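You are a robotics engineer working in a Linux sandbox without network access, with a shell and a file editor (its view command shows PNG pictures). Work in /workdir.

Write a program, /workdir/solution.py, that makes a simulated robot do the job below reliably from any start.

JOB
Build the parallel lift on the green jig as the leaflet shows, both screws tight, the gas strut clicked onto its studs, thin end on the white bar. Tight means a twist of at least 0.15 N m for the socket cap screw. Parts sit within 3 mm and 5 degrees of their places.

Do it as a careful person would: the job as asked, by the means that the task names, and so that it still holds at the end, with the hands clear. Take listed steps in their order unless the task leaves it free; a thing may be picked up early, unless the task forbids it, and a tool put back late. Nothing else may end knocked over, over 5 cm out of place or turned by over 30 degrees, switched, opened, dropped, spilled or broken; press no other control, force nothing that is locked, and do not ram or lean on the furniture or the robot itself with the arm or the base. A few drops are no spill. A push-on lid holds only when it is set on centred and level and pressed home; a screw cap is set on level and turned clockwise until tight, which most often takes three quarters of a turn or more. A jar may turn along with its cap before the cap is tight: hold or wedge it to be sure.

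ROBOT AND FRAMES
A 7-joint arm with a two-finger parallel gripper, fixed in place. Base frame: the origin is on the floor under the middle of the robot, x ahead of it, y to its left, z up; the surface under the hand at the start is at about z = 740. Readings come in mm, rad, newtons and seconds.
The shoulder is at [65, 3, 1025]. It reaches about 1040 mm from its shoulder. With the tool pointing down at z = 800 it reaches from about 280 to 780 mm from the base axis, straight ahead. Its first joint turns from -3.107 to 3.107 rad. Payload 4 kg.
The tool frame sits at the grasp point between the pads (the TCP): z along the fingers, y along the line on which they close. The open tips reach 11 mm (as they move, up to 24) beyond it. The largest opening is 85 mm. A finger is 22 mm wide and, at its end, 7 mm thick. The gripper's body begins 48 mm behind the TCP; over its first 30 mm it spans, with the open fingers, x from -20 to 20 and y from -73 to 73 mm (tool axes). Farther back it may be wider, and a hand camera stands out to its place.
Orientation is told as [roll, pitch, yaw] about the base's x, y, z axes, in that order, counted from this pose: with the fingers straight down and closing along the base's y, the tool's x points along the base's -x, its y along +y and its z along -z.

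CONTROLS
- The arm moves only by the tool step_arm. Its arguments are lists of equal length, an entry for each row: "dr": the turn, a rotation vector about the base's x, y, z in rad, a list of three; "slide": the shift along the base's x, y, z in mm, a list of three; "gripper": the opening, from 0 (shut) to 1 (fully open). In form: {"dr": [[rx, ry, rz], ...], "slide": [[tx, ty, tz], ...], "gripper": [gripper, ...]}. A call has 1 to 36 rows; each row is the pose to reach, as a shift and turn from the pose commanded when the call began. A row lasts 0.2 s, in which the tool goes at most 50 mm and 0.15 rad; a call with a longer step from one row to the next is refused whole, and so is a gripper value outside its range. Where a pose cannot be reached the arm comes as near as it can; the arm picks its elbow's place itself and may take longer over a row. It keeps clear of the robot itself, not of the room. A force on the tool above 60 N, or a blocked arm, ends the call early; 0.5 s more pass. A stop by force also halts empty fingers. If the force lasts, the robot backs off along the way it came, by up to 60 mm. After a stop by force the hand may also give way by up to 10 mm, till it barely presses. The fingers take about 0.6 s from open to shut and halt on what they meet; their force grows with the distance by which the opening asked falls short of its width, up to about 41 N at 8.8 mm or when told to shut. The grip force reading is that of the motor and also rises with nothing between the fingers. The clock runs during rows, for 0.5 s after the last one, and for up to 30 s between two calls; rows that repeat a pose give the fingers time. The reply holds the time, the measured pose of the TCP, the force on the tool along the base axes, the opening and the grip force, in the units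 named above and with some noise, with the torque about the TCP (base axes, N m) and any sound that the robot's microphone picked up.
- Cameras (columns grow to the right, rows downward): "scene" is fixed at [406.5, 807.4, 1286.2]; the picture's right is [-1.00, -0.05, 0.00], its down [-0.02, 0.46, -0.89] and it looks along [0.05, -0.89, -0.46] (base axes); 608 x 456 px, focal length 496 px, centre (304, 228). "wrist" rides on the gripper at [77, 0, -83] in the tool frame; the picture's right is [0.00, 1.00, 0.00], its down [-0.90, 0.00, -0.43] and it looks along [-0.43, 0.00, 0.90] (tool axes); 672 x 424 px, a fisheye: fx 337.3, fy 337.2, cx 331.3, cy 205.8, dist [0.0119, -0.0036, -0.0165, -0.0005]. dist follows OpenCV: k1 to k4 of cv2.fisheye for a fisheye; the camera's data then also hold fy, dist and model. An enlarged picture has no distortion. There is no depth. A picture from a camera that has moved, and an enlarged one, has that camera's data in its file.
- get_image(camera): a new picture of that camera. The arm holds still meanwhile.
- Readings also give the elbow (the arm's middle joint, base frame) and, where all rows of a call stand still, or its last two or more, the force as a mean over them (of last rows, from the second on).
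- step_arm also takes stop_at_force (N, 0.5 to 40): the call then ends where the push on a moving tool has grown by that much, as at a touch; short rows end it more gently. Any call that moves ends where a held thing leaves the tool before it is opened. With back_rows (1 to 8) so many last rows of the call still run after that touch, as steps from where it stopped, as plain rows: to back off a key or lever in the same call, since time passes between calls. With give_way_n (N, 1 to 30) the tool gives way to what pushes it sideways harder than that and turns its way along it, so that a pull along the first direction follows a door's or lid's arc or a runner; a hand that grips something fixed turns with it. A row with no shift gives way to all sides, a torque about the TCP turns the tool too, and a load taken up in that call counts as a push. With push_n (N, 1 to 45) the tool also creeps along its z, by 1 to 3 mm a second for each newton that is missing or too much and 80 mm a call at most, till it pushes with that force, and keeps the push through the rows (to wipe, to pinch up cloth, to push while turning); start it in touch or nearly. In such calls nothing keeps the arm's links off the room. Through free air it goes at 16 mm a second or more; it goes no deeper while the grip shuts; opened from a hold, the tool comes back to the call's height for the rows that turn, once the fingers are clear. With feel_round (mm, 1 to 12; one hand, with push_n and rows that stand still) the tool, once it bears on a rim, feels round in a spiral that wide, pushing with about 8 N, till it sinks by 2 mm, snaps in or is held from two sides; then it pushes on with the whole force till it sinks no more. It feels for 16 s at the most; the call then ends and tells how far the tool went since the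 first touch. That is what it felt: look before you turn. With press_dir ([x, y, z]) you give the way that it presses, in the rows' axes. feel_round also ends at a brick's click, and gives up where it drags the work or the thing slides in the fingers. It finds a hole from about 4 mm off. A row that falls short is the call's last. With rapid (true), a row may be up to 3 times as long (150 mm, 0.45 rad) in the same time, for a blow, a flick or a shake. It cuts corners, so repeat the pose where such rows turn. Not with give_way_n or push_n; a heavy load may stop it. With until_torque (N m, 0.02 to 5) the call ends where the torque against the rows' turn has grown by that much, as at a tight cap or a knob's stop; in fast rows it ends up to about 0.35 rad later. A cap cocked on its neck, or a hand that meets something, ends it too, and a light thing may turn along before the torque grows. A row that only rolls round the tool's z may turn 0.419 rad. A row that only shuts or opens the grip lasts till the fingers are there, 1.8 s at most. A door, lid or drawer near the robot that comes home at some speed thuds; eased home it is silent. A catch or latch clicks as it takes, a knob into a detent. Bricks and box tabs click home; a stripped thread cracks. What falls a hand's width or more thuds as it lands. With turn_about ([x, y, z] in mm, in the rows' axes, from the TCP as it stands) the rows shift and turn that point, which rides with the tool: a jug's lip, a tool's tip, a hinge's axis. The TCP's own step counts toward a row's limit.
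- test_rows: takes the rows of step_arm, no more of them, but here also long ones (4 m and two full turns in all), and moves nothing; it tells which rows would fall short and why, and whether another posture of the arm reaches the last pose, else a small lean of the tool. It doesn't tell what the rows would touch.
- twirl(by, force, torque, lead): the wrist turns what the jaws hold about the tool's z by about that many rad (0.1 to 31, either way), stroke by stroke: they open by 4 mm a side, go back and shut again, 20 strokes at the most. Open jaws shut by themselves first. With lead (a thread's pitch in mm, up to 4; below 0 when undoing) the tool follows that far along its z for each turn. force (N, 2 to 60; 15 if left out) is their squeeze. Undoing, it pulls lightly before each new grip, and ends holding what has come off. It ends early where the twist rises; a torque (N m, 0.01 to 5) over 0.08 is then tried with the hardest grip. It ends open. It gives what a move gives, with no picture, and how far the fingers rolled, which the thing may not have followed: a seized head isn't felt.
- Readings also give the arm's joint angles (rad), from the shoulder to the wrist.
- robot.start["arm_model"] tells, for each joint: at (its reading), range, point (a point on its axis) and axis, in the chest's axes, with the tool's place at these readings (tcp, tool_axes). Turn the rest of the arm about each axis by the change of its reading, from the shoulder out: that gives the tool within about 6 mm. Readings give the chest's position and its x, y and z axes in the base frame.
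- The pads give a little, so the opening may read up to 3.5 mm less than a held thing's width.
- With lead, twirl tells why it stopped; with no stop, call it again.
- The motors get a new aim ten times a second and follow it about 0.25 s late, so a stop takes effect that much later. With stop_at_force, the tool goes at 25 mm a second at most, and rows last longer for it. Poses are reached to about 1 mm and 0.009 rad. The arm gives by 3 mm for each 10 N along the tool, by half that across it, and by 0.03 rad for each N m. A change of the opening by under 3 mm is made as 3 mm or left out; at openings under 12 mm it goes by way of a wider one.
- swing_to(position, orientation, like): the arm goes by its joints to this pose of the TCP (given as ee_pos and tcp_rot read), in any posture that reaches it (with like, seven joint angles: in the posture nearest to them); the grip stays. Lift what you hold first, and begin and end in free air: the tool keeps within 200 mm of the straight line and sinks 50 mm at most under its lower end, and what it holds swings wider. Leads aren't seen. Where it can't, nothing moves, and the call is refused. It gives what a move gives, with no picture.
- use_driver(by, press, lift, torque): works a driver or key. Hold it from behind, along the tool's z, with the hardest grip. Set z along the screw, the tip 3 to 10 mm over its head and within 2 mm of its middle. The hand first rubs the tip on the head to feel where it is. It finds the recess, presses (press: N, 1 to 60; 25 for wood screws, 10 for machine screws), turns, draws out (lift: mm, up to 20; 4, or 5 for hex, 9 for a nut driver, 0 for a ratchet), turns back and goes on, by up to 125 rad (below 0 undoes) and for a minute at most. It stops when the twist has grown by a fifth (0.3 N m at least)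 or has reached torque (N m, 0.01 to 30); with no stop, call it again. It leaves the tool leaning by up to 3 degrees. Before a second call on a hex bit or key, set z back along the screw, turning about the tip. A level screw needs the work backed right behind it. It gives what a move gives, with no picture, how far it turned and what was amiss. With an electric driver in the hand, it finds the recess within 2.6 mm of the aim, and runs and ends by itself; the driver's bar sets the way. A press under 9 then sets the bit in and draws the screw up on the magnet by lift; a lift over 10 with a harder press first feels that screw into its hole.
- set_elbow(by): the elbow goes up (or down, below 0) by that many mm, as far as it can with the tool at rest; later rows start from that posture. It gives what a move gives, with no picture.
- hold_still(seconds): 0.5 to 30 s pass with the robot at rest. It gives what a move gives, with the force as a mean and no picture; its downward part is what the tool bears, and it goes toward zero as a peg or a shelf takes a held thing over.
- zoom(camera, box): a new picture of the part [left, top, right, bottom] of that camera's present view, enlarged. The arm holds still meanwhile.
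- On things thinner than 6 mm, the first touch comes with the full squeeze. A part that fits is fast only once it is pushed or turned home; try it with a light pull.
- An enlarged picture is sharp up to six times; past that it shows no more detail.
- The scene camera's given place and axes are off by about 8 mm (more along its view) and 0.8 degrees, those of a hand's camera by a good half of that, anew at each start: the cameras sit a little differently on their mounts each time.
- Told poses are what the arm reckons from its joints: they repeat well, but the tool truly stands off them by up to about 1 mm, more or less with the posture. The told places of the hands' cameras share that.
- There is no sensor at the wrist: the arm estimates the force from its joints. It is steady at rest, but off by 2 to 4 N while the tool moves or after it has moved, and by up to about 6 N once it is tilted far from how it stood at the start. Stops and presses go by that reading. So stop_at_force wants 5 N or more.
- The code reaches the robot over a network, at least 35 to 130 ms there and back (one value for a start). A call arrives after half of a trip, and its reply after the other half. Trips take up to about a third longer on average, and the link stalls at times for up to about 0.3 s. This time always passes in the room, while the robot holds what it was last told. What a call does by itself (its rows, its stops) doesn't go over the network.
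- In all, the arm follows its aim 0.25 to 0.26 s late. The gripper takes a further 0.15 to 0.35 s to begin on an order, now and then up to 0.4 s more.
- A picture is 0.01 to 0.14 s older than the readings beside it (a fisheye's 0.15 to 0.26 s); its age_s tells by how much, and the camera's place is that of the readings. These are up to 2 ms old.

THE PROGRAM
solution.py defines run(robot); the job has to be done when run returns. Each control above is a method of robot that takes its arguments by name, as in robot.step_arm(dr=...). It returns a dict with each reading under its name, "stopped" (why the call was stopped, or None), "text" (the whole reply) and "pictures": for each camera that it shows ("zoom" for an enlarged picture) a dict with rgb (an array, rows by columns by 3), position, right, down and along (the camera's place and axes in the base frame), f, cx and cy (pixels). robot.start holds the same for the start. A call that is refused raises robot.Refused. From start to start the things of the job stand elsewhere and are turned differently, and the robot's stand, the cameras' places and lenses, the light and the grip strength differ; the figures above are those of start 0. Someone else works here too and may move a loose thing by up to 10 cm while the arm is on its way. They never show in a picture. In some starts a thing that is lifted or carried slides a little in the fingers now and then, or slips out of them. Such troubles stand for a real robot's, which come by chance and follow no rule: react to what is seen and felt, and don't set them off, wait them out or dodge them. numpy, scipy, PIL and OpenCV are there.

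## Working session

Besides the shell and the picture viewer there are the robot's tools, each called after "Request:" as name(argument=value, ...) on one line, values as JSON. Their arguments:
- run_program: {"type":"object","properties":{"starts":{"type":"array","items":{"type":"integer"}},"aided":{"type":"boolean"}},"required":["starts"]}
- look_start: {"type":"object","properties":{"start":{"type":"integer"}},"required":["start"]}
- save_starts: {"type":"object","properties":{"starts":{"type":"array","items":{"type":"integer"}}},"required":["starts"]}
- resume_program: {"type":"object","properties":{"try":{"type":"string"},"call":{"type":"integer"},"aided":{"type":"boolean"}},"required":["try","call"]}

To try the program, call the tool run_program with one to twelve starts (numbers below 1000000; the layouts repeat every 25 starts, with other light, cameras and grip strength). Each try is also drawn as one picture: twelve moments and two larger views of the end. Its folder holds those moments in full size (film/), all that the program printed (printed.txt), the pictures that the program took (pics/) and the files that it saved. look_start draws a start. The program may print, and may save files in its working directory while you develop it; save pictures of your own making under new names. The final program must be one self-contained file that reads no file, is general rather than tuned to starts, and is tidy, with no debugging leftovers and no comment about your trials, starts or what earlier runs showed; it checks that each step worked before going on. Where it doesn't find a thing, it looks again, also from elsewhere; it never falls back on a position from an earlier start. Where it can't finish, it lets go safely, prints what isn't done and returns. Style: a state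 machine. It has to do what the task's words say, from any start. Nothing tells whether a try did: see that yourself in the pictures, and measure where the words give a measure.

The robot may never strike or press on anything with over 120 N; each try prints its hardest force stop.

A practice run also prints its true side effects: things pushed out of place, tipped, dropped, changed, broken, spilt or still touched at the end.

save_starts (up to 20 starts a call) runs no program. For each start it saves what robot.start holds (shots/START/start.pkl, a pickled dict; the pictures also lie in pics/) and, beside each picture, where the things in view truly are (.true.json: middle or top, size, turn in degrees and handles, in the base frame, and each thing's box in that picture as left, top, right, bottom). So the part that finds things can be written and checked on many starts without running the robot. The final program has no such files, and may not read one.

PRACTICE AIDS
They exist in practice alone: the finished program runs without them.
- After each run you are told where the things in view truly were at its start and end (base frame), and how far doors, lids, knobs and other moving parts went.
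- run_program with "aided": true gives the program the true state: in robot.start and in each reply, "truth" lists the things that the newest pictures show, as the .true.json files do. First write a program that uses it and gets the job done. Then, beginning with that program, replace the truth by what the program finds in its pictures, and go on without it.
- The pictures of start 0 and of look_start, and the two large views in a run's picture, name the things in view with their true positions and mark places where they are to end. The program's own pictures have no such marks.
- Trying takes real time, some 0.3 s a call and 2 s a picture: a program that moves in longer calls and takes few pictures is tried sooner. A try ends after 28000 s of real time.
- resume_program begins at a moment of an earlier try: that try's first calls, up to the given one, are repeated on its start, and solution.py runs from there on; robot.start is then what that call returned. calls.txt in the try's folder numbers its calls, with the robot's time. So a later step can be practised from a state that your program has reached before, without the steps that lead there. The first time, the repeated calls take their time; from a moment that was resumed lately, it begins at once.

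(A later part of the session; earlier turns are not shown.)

```bash
cd /workdir && cat src/e_planner.py src/f_eye.py
```

```text
# ---------------------------------------------------------------------------------------
# Planning grasps and ways
# ---------------------------------------------------------------------------------------

PAD_HALF = 11.0
LEAST_GAP = 0.6
ROOMY = 7.0
SIGHT_LINES = np.array([(-np.sin(slant), 0, np.cos(slant)) for slant in (0.01, 0.2, 0.4, 0.54)])


class Grasp:
    """A tool pose in the frame of a thing.

    Its use is to "place" the thing exactly, or only to "shift" it, to "pluck" it out of a corner,
    to "tip" it over or to "drag" it.
    """

    def __init__(self, tool, width, cost, use):
        self.tool, self.width, self.cost, self.use = tool, width, cost, use


def pinches(rest, points, width, depths, pitches, rolls=(0,), headings=(0, np.pi), use="place"):
    """Grasps of a resting thing at points, the pads reaching down past them by a depth.

    Points and depths that come earlier in their lists are preferred.
    """
    found = []
    pitches = sorted({side * pitch for pitch in pitches for side in (1, -1)})
    for (i, point), (k, depth), pitch, roll, heading in itertools.product(
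            enumerate(points), enumerate(depths), pitches, rolls, headings):
        depth = (depth - (width / 2 + 10) * abs(np.sin(roll))) / np.cos(roll)
        sine, cosine = abs(np.sin(pitch)), np.cos(pitch)
        aside = max(0, PAD_HALF - depth / (sine + cosine)) * min(1, abs(pitch) / 0.7)
        bite = (depth - (PAD_HALF - aside) * sine) / cosine
        if bite > 2:
            axes = tool_axes(heading, pitch, roll)
            on_pad = np.array([-np.sign(pitch) * aside, 0, tip_reach(width) - bite])
            tool = inverse(rest) @ pose(apply(rest, point) - axes @ on_pad, axes)
            cost = (0.2 * i + 0.5 * k + 1.2 * abs(pitch) + 3 * abs(roll) + 0.3 * (pitch < 0)
                    + {"shift": 1, "pluck": 5}.get(use, 0))
            found.append(Grasp(tool, width, cost, use))
    return sorted(found, key=lambda grasp: grasp.cost)


def upset_grasps(shape, rest):
    """Grasps from which an upset thing can be tipped over."""
    if shape.round_about_z:
        width = 2 * shape.blocks[0].half[0]
        return pinches(rest, [EZ * 7], width, [5, 9], (0.3, 0.5, 0.65, 0.8), headings=[0], use="tip")
    middle, width = (8.5, 17) if shape is STRUT else (10, 28 if rest[2, 2] < -0.9 else 20)
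    return pinches(rest, [(x, 0, middle) for x in np.array([0, 14, -14]) - 20 * (shape is STRUT)],
                   width, [7.4, 4.5], (0, 0.3, 0.6), (0, 0.15, -0.15, 0.3, -0.3), use="tip")


def laying_pose(thing):
    """The pose in which to let a thing go on the table; from it an upset one falls over."""
    shape = thing.shape
    if not thing.upset:
        return shape.rests[0] if shape is SCREW else thing.rest
    angle = shape.upsets[thing.posture - shape.fair_rests]
    return shape.rolled(angle - np.sign(angle) * (1.3 if shape.round_about_z else 0.92))


@functools.lru_cache(maxsize=None)
def grasps_of(shape, posture):
    if posture >= shape.fair_rests:
        return upset_grasps(shape, shape.rests[posture])
    flat, side = np.eye(4), shape.rests[0 if shape is SCREW else posture]

    def end_to_end(length, depths):
        return pinches(side, [(0, y, length / 2) for y in (0, 5, -5, 8.5, -8.5)], length, depths,
                       (0, 0.2, 0.4, 0.6), headings=(np.pi / 2, -np.pi / 2), use="shift")

    def skew(height, width, depth):
        return pinches(side, [(0, y, height) for y in (0, 6, -6)], width, [depth], (0, 0.3),
                       headings=[k * np.pi / 6 for k in range(12) if k % 3], use="pluck")

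    if shape is DOWEL and posture == 0:
        return pinches(flat, [EZ * 38], 10, [12], (0, 0.2, 0.4, 0.6), headings=[0])
    if shape is DOWEL:
        return (pinches(side, [EZ * 33, EZ * 25], 10, [4.2], (0, 0.3, 0.7, 0.85))
                + pinches(side, [EZ * 25, EZ * 12, EZ * 42], 10, [4.2, 2.8], (0, 0.3), (0, 0.2, -0.2),
                          use="shift")
                + end_to_end(50, [4.2, 2.5]))
    if shape is BUSH and posture == 0:
        return pinches(flat, [EZ * 22.5], 22.8, [5.5, 9], (0, 0.2, 0.4, 0.6, 0.8), headings=[0])
    if shape is BUSH:
        return (pinches(side, [EZ * 22.5], 22.8, [9.5], (0, 0.3, 0.6, 0.75, 0.9))
                + pinches(side, [EZ * 22.5], 22.8, [7, 4], (0, 0.3), (0, 0.2, -0.2), use="shift")
                + end_to_end(25, [8, 3]) + skew(15, 29, 7))
    if shape is SCREW:
        return (pinches(side, [EZ * 25], 13, [6.0], (0, 0.25, 0.5, 0.75, 0.84, 0.95), (0, 0.15, -0.15))
                + pinches(side, [EZ * 25], 13, [4.5, 3], (0, 0.25, 0.5), use="shift")
                + pinches(side, [EZ * 7], 7.8, [3.8, 2.5], [0], use="shift")
                + end_to_end(28, [4.8, 3]) + skew(23, 20, 4.5))
    if shape is PLATE:
        points = [(x, 0, 4) for x in (0, 12, -12, 30, -30, 44, -44)]
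        return (pinches(flat, points, 42, [6.5, 3.2], (0, 0.15, 0.3, 0.45, 0.6, 0.75, 0.9, 1.05))
                + pinches(flat, points[:3], 42, [9.5, 13], (0, 0.3, 0.6), (0.14, -0.14, 0.28, -0.28),
                          use="shift"))
    if shape is STRUT:
        return (pinches(flat, [(x, 0, 8.5) for x in (-20, -8, -34, 2, -48)], 17, [7.4],
                        (0, 0.2, 0.4, 0.6, 0.8, 1.0), (0, 0.22, -0.22))
                + pinches(flat, [(x, 0, 8.5) for x in (-20, -8, -34)], 17, [4.5], (0, 0.3), use="shift")
                + pinches(flat, [(x, 0, 8) for x in (-STRUT_SOCKET, STRUT_SOCKET)], 17.6, [6.5],
                          (0.5, 0.75, 1.0, 1.15), headings=np.arange(16) * np.pi / 8, use="drag"))
    return (pinches(flat, [(x, 0, 12) for x in (0, 12, -12, 26, -26)], 28, [9, 3.2],
                    (0, 0.2, 0.4, 0.6, 0.8))
            + pinches(flat, [(x, 0, 10) for x in (110, -110, 55, -55)], 28, [8.5], (0, 0.3, 0.6, 0.9),
                      (0, 0.15, -0.15), use="drag"))


def likenesses(shape, at):
    """The poses in which a shape looks just as it does at this one."""
    if shape.round_about_z and abs(at[2, 2]) > 0.85:
        return [at @ flat_pose(0, 0, 0, k * np.pi / 8) for k in range(16)]
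    if shape is DOWEL:
        return [at, at @ pose(EZ * 50, rot(EX * np.pi))]
    return [at, at @ flat_pose(0, 0, 0, np.pi)] if shape.spin < np.pi else [at]


def as_gripped(grasp, lay):
    """A thing's pose in the tool's frame once the jaws have centred it and squared it up."""
    pads, error = EZ * (tip_reach(grasp.width) - 5), lay @ grasp.tool
    return (pose(apply(error, pads) * [1, 0, 1], rot(EY * rotvec(error[:3, :3])[1]))
            @ pose(-pads) @ inverse(grasp.tool))


class Stance:
    """How the hand stands at one end of a move: the thing's pose, and the opening there."""

    def __init__(self, cost=np.inf, at=None, opening=None):
        self.cost, self.at, self.opening = cost, at, opening


class Move:
    """A way to take a thing from one stance to another; final if that is its place."""

    def __init__(self, thing, grasp, source, target, final):
        self.thing, self.grasp, self.final = thing, grasp, final
        self.source, self.target = source, target
        self.cost = grasp.cost + source.cost + target.cost


def cheapest(options):
    options = [option for option in options if option and np.isfinite(option.cost)]
    return min(options, key=lambda option: option.cost, default=None)


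class Planner:
    """Chooses grasps and ways that the arm reaches and that keep clear of the known things."""

    def __init__(self, hand):
        self.hand = hand
        self.things = []
        self.floor = TABLE_HEIGHT
        self.table = None

    def others(self, thing):
        return [other for other in self.things if other is not thing]

    def gap(self, balls, things, most=ROOMY):
        for thing in things:
            most = thing.gap(*balls, most)
        return most

    def stance(self, shape, at, grasp, things):
        """The cost of holding a thing at a pose and of opening the fingers there."""
        tool = at @ grasp.tool
        strain = self.hand.strain(tool) + min(self.hand.strain(raised(tool, 45)), 1e9) / 2
        if strain > 50 or tool[2, 2] > -0.35:
            return Stance()
        strain += 1.5 * np.arccos(min(1, -(SIGHT_LINES @ tool[2, :3]).min()))
        shut = self.gap(self.hand.balls(tool, grasp.width), things)
        best = Stance()
        for play in (7, 4.5, 2.5) if shut >= LEAST_GAP else ():
            opening = grasp.width + 2 * play
            centres, radii = balls = self.hand.balls(tool, opening)
            gap = min(shut, self.gap(balls, things))
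            if (gap >= LEAST_GAP and (centres[:, 2] - radii).min() > self.floor + 0.2
                    and self.gap(balls, [Thing(shape, at)]) > (1.5 if grasp.use == "place" else -3)):
                cost = strain + 2.5 * (1 - gap / ROOMY) ** 2 + 0.15 * (7 - play)
                best = cheapest([best, Stance(cost, at, opening)])
                if gap > 4.5:
                    break
        return best

    def best_stance(self, shape, poses, grasp, things):
        best = Stance()
        strains = [self.hand.strain(at @ grasp.tool) for at in poses]
        for k in np.argsort(strains):
            if strains[k] < best.cost:
                best = cheapest([best, self.stance(shape, poses[k], grasp, things)]) or best
        return best

    def sources(self, thing, things, drags=False):
        """Each grasp by which a thing can be taken where it lies, with its stance."""
        poses = likenesses(thing.shape, thing.pose)
        for grasp in grasps_of(thing.shape, thing.posture):
            if (grasp.use == "drag") == drags:
                stance = self.best_stance(thing.shape, poses, grasp, things)
                if np.isfinite(stance.cost):
                    yield grasp, stance

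    def best_sources(self, thing, things, count, drags=False):
        return sorted(self.sources(thing, things, drags), key=lambda p: p[0].cost + p[1].cost)[:count]

    def direct(self, thing, slot, things, targets):
        """The best move of a thing straight to its place; targets remembers the stances there."""
        best = None
        for grasp in grasps_of(thing.shape, thing.posture):
            if grasp.use != "place" or best and grasp.cost > best.cost:
                continue
            if grasp not in targets:
                targets[grasp] = Stance()
                for k, short in enumerate(slot.release_heights):
                    stance = self.best_stance(
                        thing.shape, likenesses(thing.shape, raised(slot.pose, short)), grasp, things)
                    stance.cost += 0.5 * k
                    targets[grasp] = cheapest([targets[grasp], stance]) or stance
            if grasp.cost + targets[grasp].cost < (best.cost if best else np.inf):
                source = self.best_stance(thing.shape, likenesses(thing.shape, thing.pose), grasp, things)
                best = cheapest([best, Move(thing, grasp, source, targets[grasp], True)])
        if best and thing.askew:
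            best.cost += 12
        return best

    def free_poses(self, thing, things):
        """Poses in which a thing could lie on the bare table, within easy reach."""
        laying, spots = laying_pose(thing), []
        for radius, azimuth in itertools.product(range(380, 741, 40), np.arange(-1.1, 1.11, 0.07)):
            spot = self.hand.round_shoulder(radius, azimuth, self.floor + 8)
            edge = cv2.pointPolygonTest(self.table, (spot[0], spot[1]), True)
            room = min(edge, self.gap((spot[None], np.zeros(1)), things, thing.shape.radius + 55))
            if room > min(thing.shape.radius, 60) + 15:
                spots.append((np.linalg.norm(spot - thing.centre) / 8 - room, tuple(spot)))
        chosen = []
        for _, spot in sorted(spots):
            if len(chosen) < 7 and all(np.linalg.norm(np.subtract(spot, c)) > 70 for c in chosen):
                chosen.append(spot)
        for spot, k in itertools.product(chosen, range(min(12, len(thing.shape.yaws(laying))))):
            at = flat_pose(0, 0, self.floor, k * np.pi / 6) @ laying
            laid = Thing(thing.shape, shifted(at, (spot - apply(at, thing.shape.centre)) * [1, 1, 0]))
            if self.gap((laid.shell, np.zeros(len(laid.shell))), things, 15) >= 15:
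                yield laid

    def staging(self, thing, slot, things, targets, grasps=None):
        """A move that lays a thing down elsewhere, so that it can go to its place from there."""
        grasps = grasps or self.best_sources(thing, things, 60 if thing.upset else 12)
        onward, slot = [], None if thing.upset else slot
        for laid in self.free_poses(thing, things) if grasps else ():
            move = self.direct(laid, slot, things, targets) if slot else None
            if move or not slot:
                onward.append(((move.cost if move else 0)
                               + np.linalg.norm(laid.centre - thing.centre) / 400, laid.pose))
        best = None
        for cost, at in sorted(onward, key=lambda option: option[0])[:30]:
            for (grasp, source), drop in itertools.product(grasps, (0, 3, 6.5, 10)):
                if not best or cost + drop + grasp.cost + source.cost < best.cost:
                    target = self.best_stance(
                        thing.shape, likenesses(thing.shape, raised(at, drop)), grasp, things)
                    target.cost += cost + drop
                    best = cheapest([best, Move(thing, grasp, source, target, False)])
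        return best

    def dragging(self, thing, things):
        """A move that draws a thing nearer along the table, and turns it towards the arm."""
        moves = []
        grasps = self.best_sources(thing, things, 3, drags=True)
        azimuth = self.hand.azimuth(thing.centre)
        for (grasp, source), pull, aside, turn in itertools.product(
                grasps, (60, 110, 160), (-0.6, 0, 0.6), (-0.5, 0, 0.5)):
            held_at = apply(source.at @ grasp.tool, EZ * 20)
            at = (pose(held_at - pull * level(azimuth + aside)) @ flat_pose(0, 0, 0, turn)
                  @ pose(-held_at) @ source.at)
            target = self.stance(thing.shape, at, grasp, things)
            if np.isfinite(target.cost) and self.is_free(
                    self.hand.way(source.at @ grasp.tool, at @ grasp.tool, 15), target.opening,
                    Thing(thing.shape, inverse(grasp.tool)), things, 4):
                centre = apply(at, thing.shape.centre)
                target.cost += (self.hand.polar(pose(centre))[0] / 30
                                + 3 * abs(np.sin(bearing(at[:3, 0]) - self.hand.azimuth(centre))))
                moves.append(Move(thing, grasp, source, target, False))
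        return cheapest(moves)

    def next_move(self, parts, slot):
        """The best move towards filling a slot with one of the parts."""
        targets = {part: {} for part in parts}
        move = cheapest(self.direct(part, slot, self.others(part), targets[part]) for part in parts)
        if move and move.cost < 6:
            return move
        staged = cheapest(self.staging(part, slot, self.others(part), targets[part]) for part in parts)
        if staged:
            staged.cost += 1
        return cheapest([move, staged]) or cheapest(self.dragging(p, self.others(p)) for p in parts)

    def rescue(self, part, coming, slot, slots):
        """A move that takes a part away, if a coming thing would leave no good grasp of it."""
        if coming.distance(part.shell).min() > 90:
            return None
        now = self.others(part)
        if any(grasp.cost + stance.cost < 5 for grasp, stance in self.sources(part, now + [coming])):
            return None
        grasps = self.best_sources(part, now, 12)
        later = [s.thing for s in slots[:slots.index(slot)] if not s.filled]
        return self.staging(part, None, now + later, {}, grasps) if grasps else None

    def is_free(self, poses, opening, load, things, margin):
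        """Whether the arm reaches the poses, with the hand and its load clear of the things."""
        if any(np.isinf(self.hand.strain(tool)) for tool in poses):
            return False
        for tool in poses:
            centres, radii = self.hand.balls(tool, opening)
            if load:
                shell = apply(tool, load.shell)
                centres, radii = np.vstack([centres, shell]), np.r_[radii, np.zeros(len(shell))]
            if self.gap((centres, radii), things, margin) < margin:
                return False
        return True

    def lowest(self, tool, opening, load):
        centres, radii = self.hand.balls(tool, opening)
        return min((centres[:, 2] - radii).min(), apply(tool, load.shell)[:, 2].min() if load else np.inf)

    def stations(self, end, opening, load):
        """Poses by way of which the tool gets to the end: up, across and down."""
        hand = self.hand
        if self.lowest(hand.pose, opening, load) > self.floor + 70 < self.lowest(end, opening, load):
            if self.is_free(hand.way(hand.pose, end, 25), opening, load, self.things, 12):
                return [end]
        for height, pull in sorted(itertools.product((76, 100, 130, 170, 220, 290), (0, 40, 100, 180, 280)),
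                                   key=sum):
            ends = []
            for tool in (hand.pose, end):
                rise = max(0, self.floor + height - self.lowest(tool, opening, load))
                clear = max(0, min(rise, self.floor + 68 - self.lowest(tool, opening, load)))
                inward = min(pull, max(0, hand.polar(tool)[0] - 430))
                ends.append((raised(tool, clear if inward else rise),
                             shifted(tool, EZ * rise - inward * level(hand.azimuth(tool[:3, 3])))))
            high = [*ends[0], *ends[1][::-1]]
            across = [step for a, b in zip(high, high[1:]) for step in hand.way(a, b, 25)]
            if self.is_free(across[1:-1], opening, load, self.things, 6):
                return [t for t, after in zip(high, high[1:] + [end]) if not np.allclose(t, after)] + [end]
        return None

    def vantages(self, points, axes, distance, opening, load, lens, wanted):
        """Poses from which the camera sees the points, near the given axes and line of sight."""
        target = points.mean(axis=0)
        outward = np.cross(level(self.hand.azimuth(target)), EZ)
        options = []
        for lean, scale, slant, side in itertools.product(
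                (0, 0.15, -0.15, 0.3, -0.3, 0.5, 0.75), (1, 0.85, 1.25), (0.08, 0.2, 0.32, 0.44, 0.54),
                (0, 0.2, -0.2, 0.4, -0.4)):
            leaning = rot(outward * lean) @ axes
            sight = leaning @ unit(np.array([-np.tan(slant), np.tan(side), 1]))
            tool = pose(target - scale * distance * sight - leaning @ CAMERA_MOUNT[:3, 3], leaning)
            cost = (3 * np.arccos(min(1, sight @ wanted)) + 4 * abs(lean) + abs(scale - 1)
                    + self.hand.strain(tool) / 2)
            options.append((cost, tool))
        for cost, tool in sorted(options, key=lambda option: option[0]):
            if np.isinf(cost):
                return
            pixels = fisheye_pixels(tool @ CAMERA_MOUNT, lens, points)
            if pixels.min() < 22 or pixels[:, 0].max() > 640 or pixels[:, 1].max() > 255:
                continue
            rays = np.linspace(points, apply(tool, CAMERA_MOUNT[:3, 3]), 40)[5:].reshape(-1, 3)
            hiding = [t for t in self.things if t.shape in (KEY, LEAFLET)]
            hiding += [Thing(load.shape, tool @ load.pose)] if load else []
            if (self.gap((rays, np.zeros(len(rays))), hiding) > 3
                    and self.lowest(tool, opening, load) > self.floor + 30
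                    and self.is_free([tool], opening, load, self.things, 9)):
                yield tool

    def poke(self, point, radius, opening):
        """The pose in which the finger tips lie on a level disc round a point."""
        options = []
        for k, pitch in itertools.product(range(-5, 6), (0, 0.1, 0.2, 0.3)):
            heading = self.hand.azimuth(point) + k * np.pi / 8
            axes = rot(np.cross(level(self.hand.azimuth(point)), EZ) * pitch) @ tool_axes(heading)
            tool = pose(point + EZ * radius * np.tan(pitch) - axes[:, 2] * tip_reach(opening), axes)
            cost = self.hand.strain(tool) + self.hand.strain(raised(tool, 40)) / 2 + 4 * pitch + 0.1 * abs(k)
            if np.isfinite(cost):
                gap = self.gap(self.hand.balls(raised(tool, 4), opening), self.things, 3.5)
                options.append(Stance(cost + 3.5 - gap, tool))
        best = cheapest(options)
        if not best:
            raise Trouble("the finger tips cannot reach a place that has to be pressed")
        return best.at


# ---------------------------------------------------------------------------------------
# The camera on the hand
# ---------------------------------------------------------------------------------------

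SURVEY_BOX = (166, 5, 496, 335)


class Eye:
    """Takes enlarged pictures with the wrist camera."""

    def __init__(self, robot, hand):
        self.robot, self.hand = robot, hand
        self.lens = robot.start["pictures"]["wrist"]
        self.correction = np.eye(4)
        self.table_colour = None

    def overlook(self, radius, azimuth, height, pitch):
        """The tool's pose that puts the camera at a place round the shoulder."""
        axes = tool_axes(azimuth, pitch)
        return pose(self.hand.round_shoulder(radius, azimuth, height) - axes @ CAMERA_MOUNT[:3, 3],
                    axes)

    def shoot(self, box):
        reply = self.robot.zoom(camera="wrist", box=[int(edge) for edge in box])
        return reply["pictures"]["zoom"], self.hand.pose, self.hand.opening

    def develop(self, shot):
        return View(*shot, self.table_colour, self.correction)

    def view(self, points, margin):
        """A view of the points and of a margin round them, from where the hand is."""
        camera = self.hand.pose @ CAMERA_MOUNT @ self.correction
        pixels = fisheye_pixels(camera, self.lens, points)
        border = margin * self.lens["f"] / np.linalg.norm(points.mean(axis=0) - camera[:3, 3])
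        size = np.array(self.lens["rgb"].shape[1::-1])
        half = np.clip(np.ptp(pixels, axis=0).max() / 2 + border, 50, size[1] / 2 - 1)
        middle = np.clip((pixels.min(axis=0) + pixels.max(axis=0)) / 2, half, size - half)
        return self.develop(self.shoot([*(middle - half), *(middle + half)]))
```

```bash
cd /workdir && head -300 src/g_job.py
```

```text
# ---------------------------------------------------------------------------------------
# The job
# ---------------------------------------------------------------------------------------

# What is on the table: the shape, how many, and for each of its rests the usual heights.
STOCK = ((WHITE_BAR, 1, [[0]]), (LEAFLET, 1, [[0]]), (KEY, 1, [[0]]), (PLATE, 2, [[16]]),
         (DOWEL_BOARD, 1, [[0]]), (PLATE_REST, 1, [[0]]), (KEY_BOARD, 1, [[0]]),
         (PLAIN_BAR, 1, [[0]]), (STRUT, 1, [[0]]), (BUSH, 4, [[0], [0]]), (DOWEL, 4, [[4], []]),
         (SCREW, 2, [[0]]))
MOST_TROUBLES, MOST_PICKS = 9, 14
FIRM_PUSH = 46
SCREW_TORQUE, LEAST_TORQUE, SCREW_LEAD = 0.25, 0.18, 1.25


class Slot:
    """A part's place in the assembly.

    The part meets its counterpart at entry above that place, must sink by catch before it may
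    be let go, and is let go at one of the release heights or where it bears with the push.
    The host is the thing by which the place is sighted, with a ring on it if there is one.
    """

    def __init__(self, name, shape, at, entry, catch, push, release_heights, host=None, ring=None):
        self.name, self.shape, self.thing = name, shape, Thing(shape, at)
        self.entry, self.catch, self.push = entry, catch, push
        self.release_heights, self.host, self.ring = release_heights, host, ring
        self.filled = self.done = False
        self.proud = 0.0
        self.let_go_at = None
        self.tries = self.picks = 0

    @property
    def pose(self):
        return self.thing.pose


def slots_on(jig):
    """The places of all parts, in the leaflet's order."""
    def at(xy, z, yaw=0.0):
        return jig.pose @ flat_pose(*xy, z, yaw)

    across = bearing(LINKS[1] - LINKS[0])
    stud = HOLE_OFFSET + BAR_STUD * level(across)[:2]
    dowels = [Slot("dowel %d" % (k + 1), DOWEL, at(hole, JIG_TOP), 12, 3.5, 20, (0, 4),
                   jig, JIG.rings[k]) for k, hole in enumerate(DOWEL_HOLES)]
    bars = [Slot(shape.name, shape, at(side * HOLE_OFFSET, LINK_TOP, across), 38, 30, 9, (0,))
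            for shape, side in ((PLAIN_BAR, -1), (WHITE_BAR, 1))]
    bushes = [Slot("bush %d" % (k + 1), BUSH, at(hole, POST_TOP - 25), 37.6, 10, 16,
                   (2.5, 10, 17), dowels[k].thing) for k, hole in enumerate(DOWEL_HOLES)]
    plates = [Slot("plate %d" % (k + 1), PLATE, at(link, POST_TOP), 12.6, 6, 12, (0, 3),
                   jig, JIG.rings[4 + k]) for k, link in enumerate(LINKS)]
    screws = [Slot("screw %d" % (k + 1), SCREW, at(link, POST_TOP - 12), 20, 5, 7, (12, 14),
                   plates[k].thing, PLATE.rings[2]) for k, link in enumerate(LINKS)]
    strut = Slot("strut", STRUT, at((BALL_POST + stud) / 2, 51.5, bearing(stud - BALL_POST)),
                 8, 4, 14, (0,))
    return dowels + bars + bushes + plates + screws + [strut]


def features_of(thing):
    """Groups of points to look at, one close view for each."""
    if thing.shape.radius < 75:
        return [thing.corners]
    along = thing.shape.corners[:, 0]
    return [thing.corners[side * along > along.max() - 30] for side in (1, -1)]


class Job:
    """The state machine: each state does one step, checks it and returns the next state."""

    def __init__(self, robot):
        self.robot = robot
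        self.hand = Hand(robot)
        self.eye = Eye(robot, self.hand)
        self.planner = Planner(self.hand)
        self.jig = self.slot = self.part = self.move = self.load = None
        self.slots, self.shots, self.views, self.mirages = [], [], [], []
        self.surveys = self.troubles = 0
        self.last_held_at = self.hand.place

    def run(self):
        state = self.wake
        while state:
            try:
                state = state()
            except (Trouble, self.robot.Refused) as trouble:
                print("%s: %s" % (state.__name__, trouble))
                self.troubles += 1
                state = self.recover if self.troubles < MOST_TROUBLES + 3 else self.give_up

    # ----- helpers -----

    @property
    def built(self):
        return [self.jig] + [slot.thing for slot in self.slots if slot.filled]

    def loose(self, shape):
        return [t for t in self.planner.things if t.shape is shape and t not in self.built]

    def way_to(self, end):
        opening = self.hand.opening if self.load else max(self.hand.opening, self.hand.asked_opening)
        return self.planner.stations(end, opening, self.load)

    def travel(self, end):
        stations = self.way_to(end)
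        if not stations:
            raise Trouble("there is no free way")
        self.hand.go(*stations, stride=30.0 if self.load else 45.0)
        if self.load and not self.holds():
            raise Trouble("the %s has left the fingers" % self.load.shape.name)

    def holds(self):
        grasp = self.move.grasp
        return (5.0 if grasp.use == "pluck" else grasp.width - 4.0) < self.hand.opening < grasp.width + 2.5

    def look(self, points, axes, distance, margin, sight=-EZ):
        """Goes to where the camera sees the points well, and takes a view."""
        vantages = self.planner.vantages(points, axes, distance, self.hand.opening, self.load,
                                         self.eye.lens, sight)
        for tool in itertools.islice(vantages, 12):
            if self.way_to(tool):
                self.travel(tool)
                return self.eye.view(points, margin)
        raise Trouble("there is no place to look from")

    def side_views(self, points):
        """Slanting views of the points from the left and from the right."""
        azimuth, views = self.hand.azimuth(points.mean(axis=0)), []
        for side in (1, -1):
            slant = rot(level(azimuth) * 0.55 * side)
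            with contextlib.suppress(Trouble):
                views.append(self.look(points, slant @ tool_axes(azimuth, 0.3), 200, 25, -slant @ EZ))
        return views

    def doubts(self, thing):
        """Counts the vain tries at a thing in this spot; a dowel seldom stands off its board."""
        odd = thing.shape is DOWEL and thing.upright and all(
            board.distance(thing.pose[:3, 3]) > 0 for board in self.loose(DOWEL_BOARD))
        return odd + sum(m.shape is thing.shape and np.linalg.norm(m.centre - thing.centre) < 8
                         for m in self.mirages)

    def take_stock(self, stock):
        """Finds the loose things in the latest survey: where they usually rest, else anywhere."""
        views = [self.eye.develop(shot) for shot in self.shots]
        planner = self.planner
        planner.things, planner.table = self.built, table_outline(views, self.jig)
        for shape, count, heights in stock:
            count -= sum(slot.filled and slot.shape is shape for slot in self.slots)
            if count:
                floors = [planner.floor + np.array(usual) for usual in heights]
                found = find(shape, views, *WORK_AREA, floors, planner.things, count, planner.table)
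                planner.things += sorted(found, key=self.doubts)[:count]
        for shape in dict.fromkeys(slot.shape for slot in self.slots):
            empty = [slot for slot in self.slots if slot.shape is shape and not slot.filled]
            unsure = [t for t in self.loose(shape) if t.sharpness < 0.36 or self.doubts(t)]
            missing = len(empty) - len(self.loose(shape)) + len(unsure)
            if missing:
                planner.things = [thing for thing in planner.things if thing not in unsure]
                places = [raised(slot.pose, slot.entry * share) for slot in empty for share in (0, 0.5, 0.9)]
                found = unsure + find_fallen(shape, views, planner.floor, planner.things, planner.table, places)
                found.sort(key=lambda thing: 0.3 * (self.doubts(thing) - thing.share) - thing.merit
                           + 0.06 * thing.askew
                           + min(0.3, np.linalg.norm(thing.centre - self.last_held_at) / 1000))
                planner.things += distinct(found, self.loose(shape))[:missing]

    def push_down(self, point, radius, opening, above, firm, most=np.inf):
        """Presses with the finger tips on a spot that should come to lie at a point.

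        Returns by how much it stays higher.
        """
        hand = self.hand
        tool = self.planner.poke(point, radius, opening)
        hand.asked_opening = opening
        self.travel(raised(tool, above + 3))
        hand.settle(raised(tool, above + 3), 0.7)
        proud = np.inf
        for _ in range(6):
            hand.press(tool[:2, 3], tool[2, 3] - 5, most, steady=True,
                       until=lambda force: force > firm and hand.place[2] < tool[2, 3] + 0.8)
            before, proud = proud, min(proud, hand.pressed_to - tool[2, 3])
            if proud < 0.8 or proud > before - 0.3 or most < FIRM_PUSH:
                break
        if opening:
            hand.grip(opening + 7)
        hand.lift(12)
        return proud

    def reach_down(self, tool):
        if not self.hand.feel(tool):
            raise Trouble("the open fingers met something")
        self.hand.settle(tool, 0.7)

    def let_go(self):
        self.hand.grip(self.move.target.opening)
        self.load = None

    def rise(self):
        """Lifts the hand and its load straight up, clear of the parts."""
        lowest = self.planner.lowest(self.hand.pose, self.hand.opening, self.load)
        if lowest < self.planner.floor + 75:
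            self.hand.lift(min(90, self.planner.floor + 78 - lowest))

    def judge(self, proud):
        """Ends the work on a slot by the height at which its part has been felt."""
        slot = self.slot
        slot.tries += 1
        if abs(proud) < 1.8:
            slot.done, self.troubles = True, 0
            return self.choose
        slot.proud = proud
        if proud < 0 or slot.tries % 2 == 0:
            self.planner.things.remove(slot.thing)
            slot.filled = False
            if proud > 0:
                self.planner.things.append(Thing(slot.shape, raised(slot.pose, proud)))
                return self.choose
        raise Trouble("the %s is %.1f mm off its height" % (slot.name, proud))

    # ----- states: getting to know the table -----

    def wake(self):
        """Brings the arm into the posture with its elbow upright, high over the table."""
        for radius, height, azimuth in itertools.product(
                (500, 430), (1220, 1160), (0, self.hand.azimuth(self.hand.place))):
            try:
                self.hand.swing(self.eye.overlook(radius, azimuth, height, 0.44))
                return self.survey
            except self.robot.Refused:
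                continue
        self.hand.go(self.eye.overlook(500, 0, 1220, 0.44))
        return self.survey

    def survey(self):
        """Takes pictures of the whole table, each time from other places."""
        self.hand.asked_opening = FULL_OPENING
        azimuths = np.linspace(-0.95, 0.95, 5) + (0, 0.16, -0.16)[self.surveys % 3]
        self.surveys += 1
        self.shots = []
        for tool in ([self.eye.overlook(405, a, 1100, 0.36) for a in azimuths]
                     + [self.eye.overlook(640, a, 1180, 0.64) for a in azimuths[::-1]]):
            if self.way_to(tool):
                self.travel(tool)
                self.shots.append(self.eye.shoot(SURVEY_BOX))
        if len(self.shots) < 4:
            raise Trouble("the arm cannot look over the table")
        if self.slots:
            return self.find_parts
        self.eye.table_colour = table_colour([shot[0] for shot in self.shots])
        return self.find_jig

    def find_jig(self):
        views = [self.eye.develop(shot) for shot in self.shots]
        rough = candidates(JIG, np.eye(4), TABLE_HEIGHT, views, *WORK_AREA, 1, [])
        if not rough:
            raise Trouble("the jig is not to be seen")
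        self.jig = rough[0]
        self.take_stock(STOCK[:3])
        centre = self.jig.centre
        view = self.look(centre[None], tool_axes(self.hand.azimuth(centre), 0.44), 400, 250)
        best = max((fit(jig, [view], 25, freedoms(jig, (EX, EY, EZ)))
                    for jig in (self.jig, reversed_thing(self.jig))), key=lambda t: t.sharpness)
        if best.score < 0.4:
            raise Trouble("the jig is not where it seemed to be")
        self.jig.pose = raised(best.pose, TABLE_HEIGHT - best.pose[2, 3])
        self.views = [view]
        return self.measure_jig

    def measure_jig(self):
        """Sights the jig's holes from several sides and touches its plate."""
        for link, heading, pitch, roll in ((0, 0, 0, 0), (0, 0, 0.7, 0), (0, 1.5, 0, -0.2),
                                           (1, 0, 0, 0), (1, -1.5, 0, 0.2), (1, 1.9, 0, 0)):
            point = apply(self.jig.pose, [*LINKS[link], LINK_TOP])
            axes = tool_axes(self.hand.azimuth(point) + heading, pitch, roll)
            with contextlib.suppress(Trouble):
                self.views.append(self.look(point + box_corners((-30, 30), (-30, 30), [0]), axes, 215, 55))
        sightings = [s for view in self.views for s in sight_jig(self.jig, view)]
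        if len(sightings) < 12:
            raise Trouble("too few of the jig's holes are to be seen")
        self.jig.pose = calibrate(self.jig, sightings, 3.0)[1]
        self.jig.pose[2, 3] += self.push_down(apply(self.jig.pose, EZ * JIG_TOP), 11, 0, 6, 7, 7)
        self.eye.correction, self.jig.pose, misfit = calibrate(self.jig, sightings, 0.3)
        if misfit > 0.5 or abs(self.jig.pose[2, 3] - TABLE_HEIGHT) > 6:
            raise Trouble("the sightings of the jig do not agree")
        self.planner.floor = self.jig.pose[2, 3]
        self.slots = slots_on(self.jig)
        return self.find_parts

    def find_parts(self):
        self.take_stock(STOCK)
        return self.choose

    # ----- states: bringing a part to its place -----

    def choose(self):
        """Takes up the first step of the leaflet that is not done."""
        self.slot = slot = next((slot for slot in self.slots if not slot.done), None)
        if not slot:
            return self.withdraw
        self.hand.raise_elbow()
```

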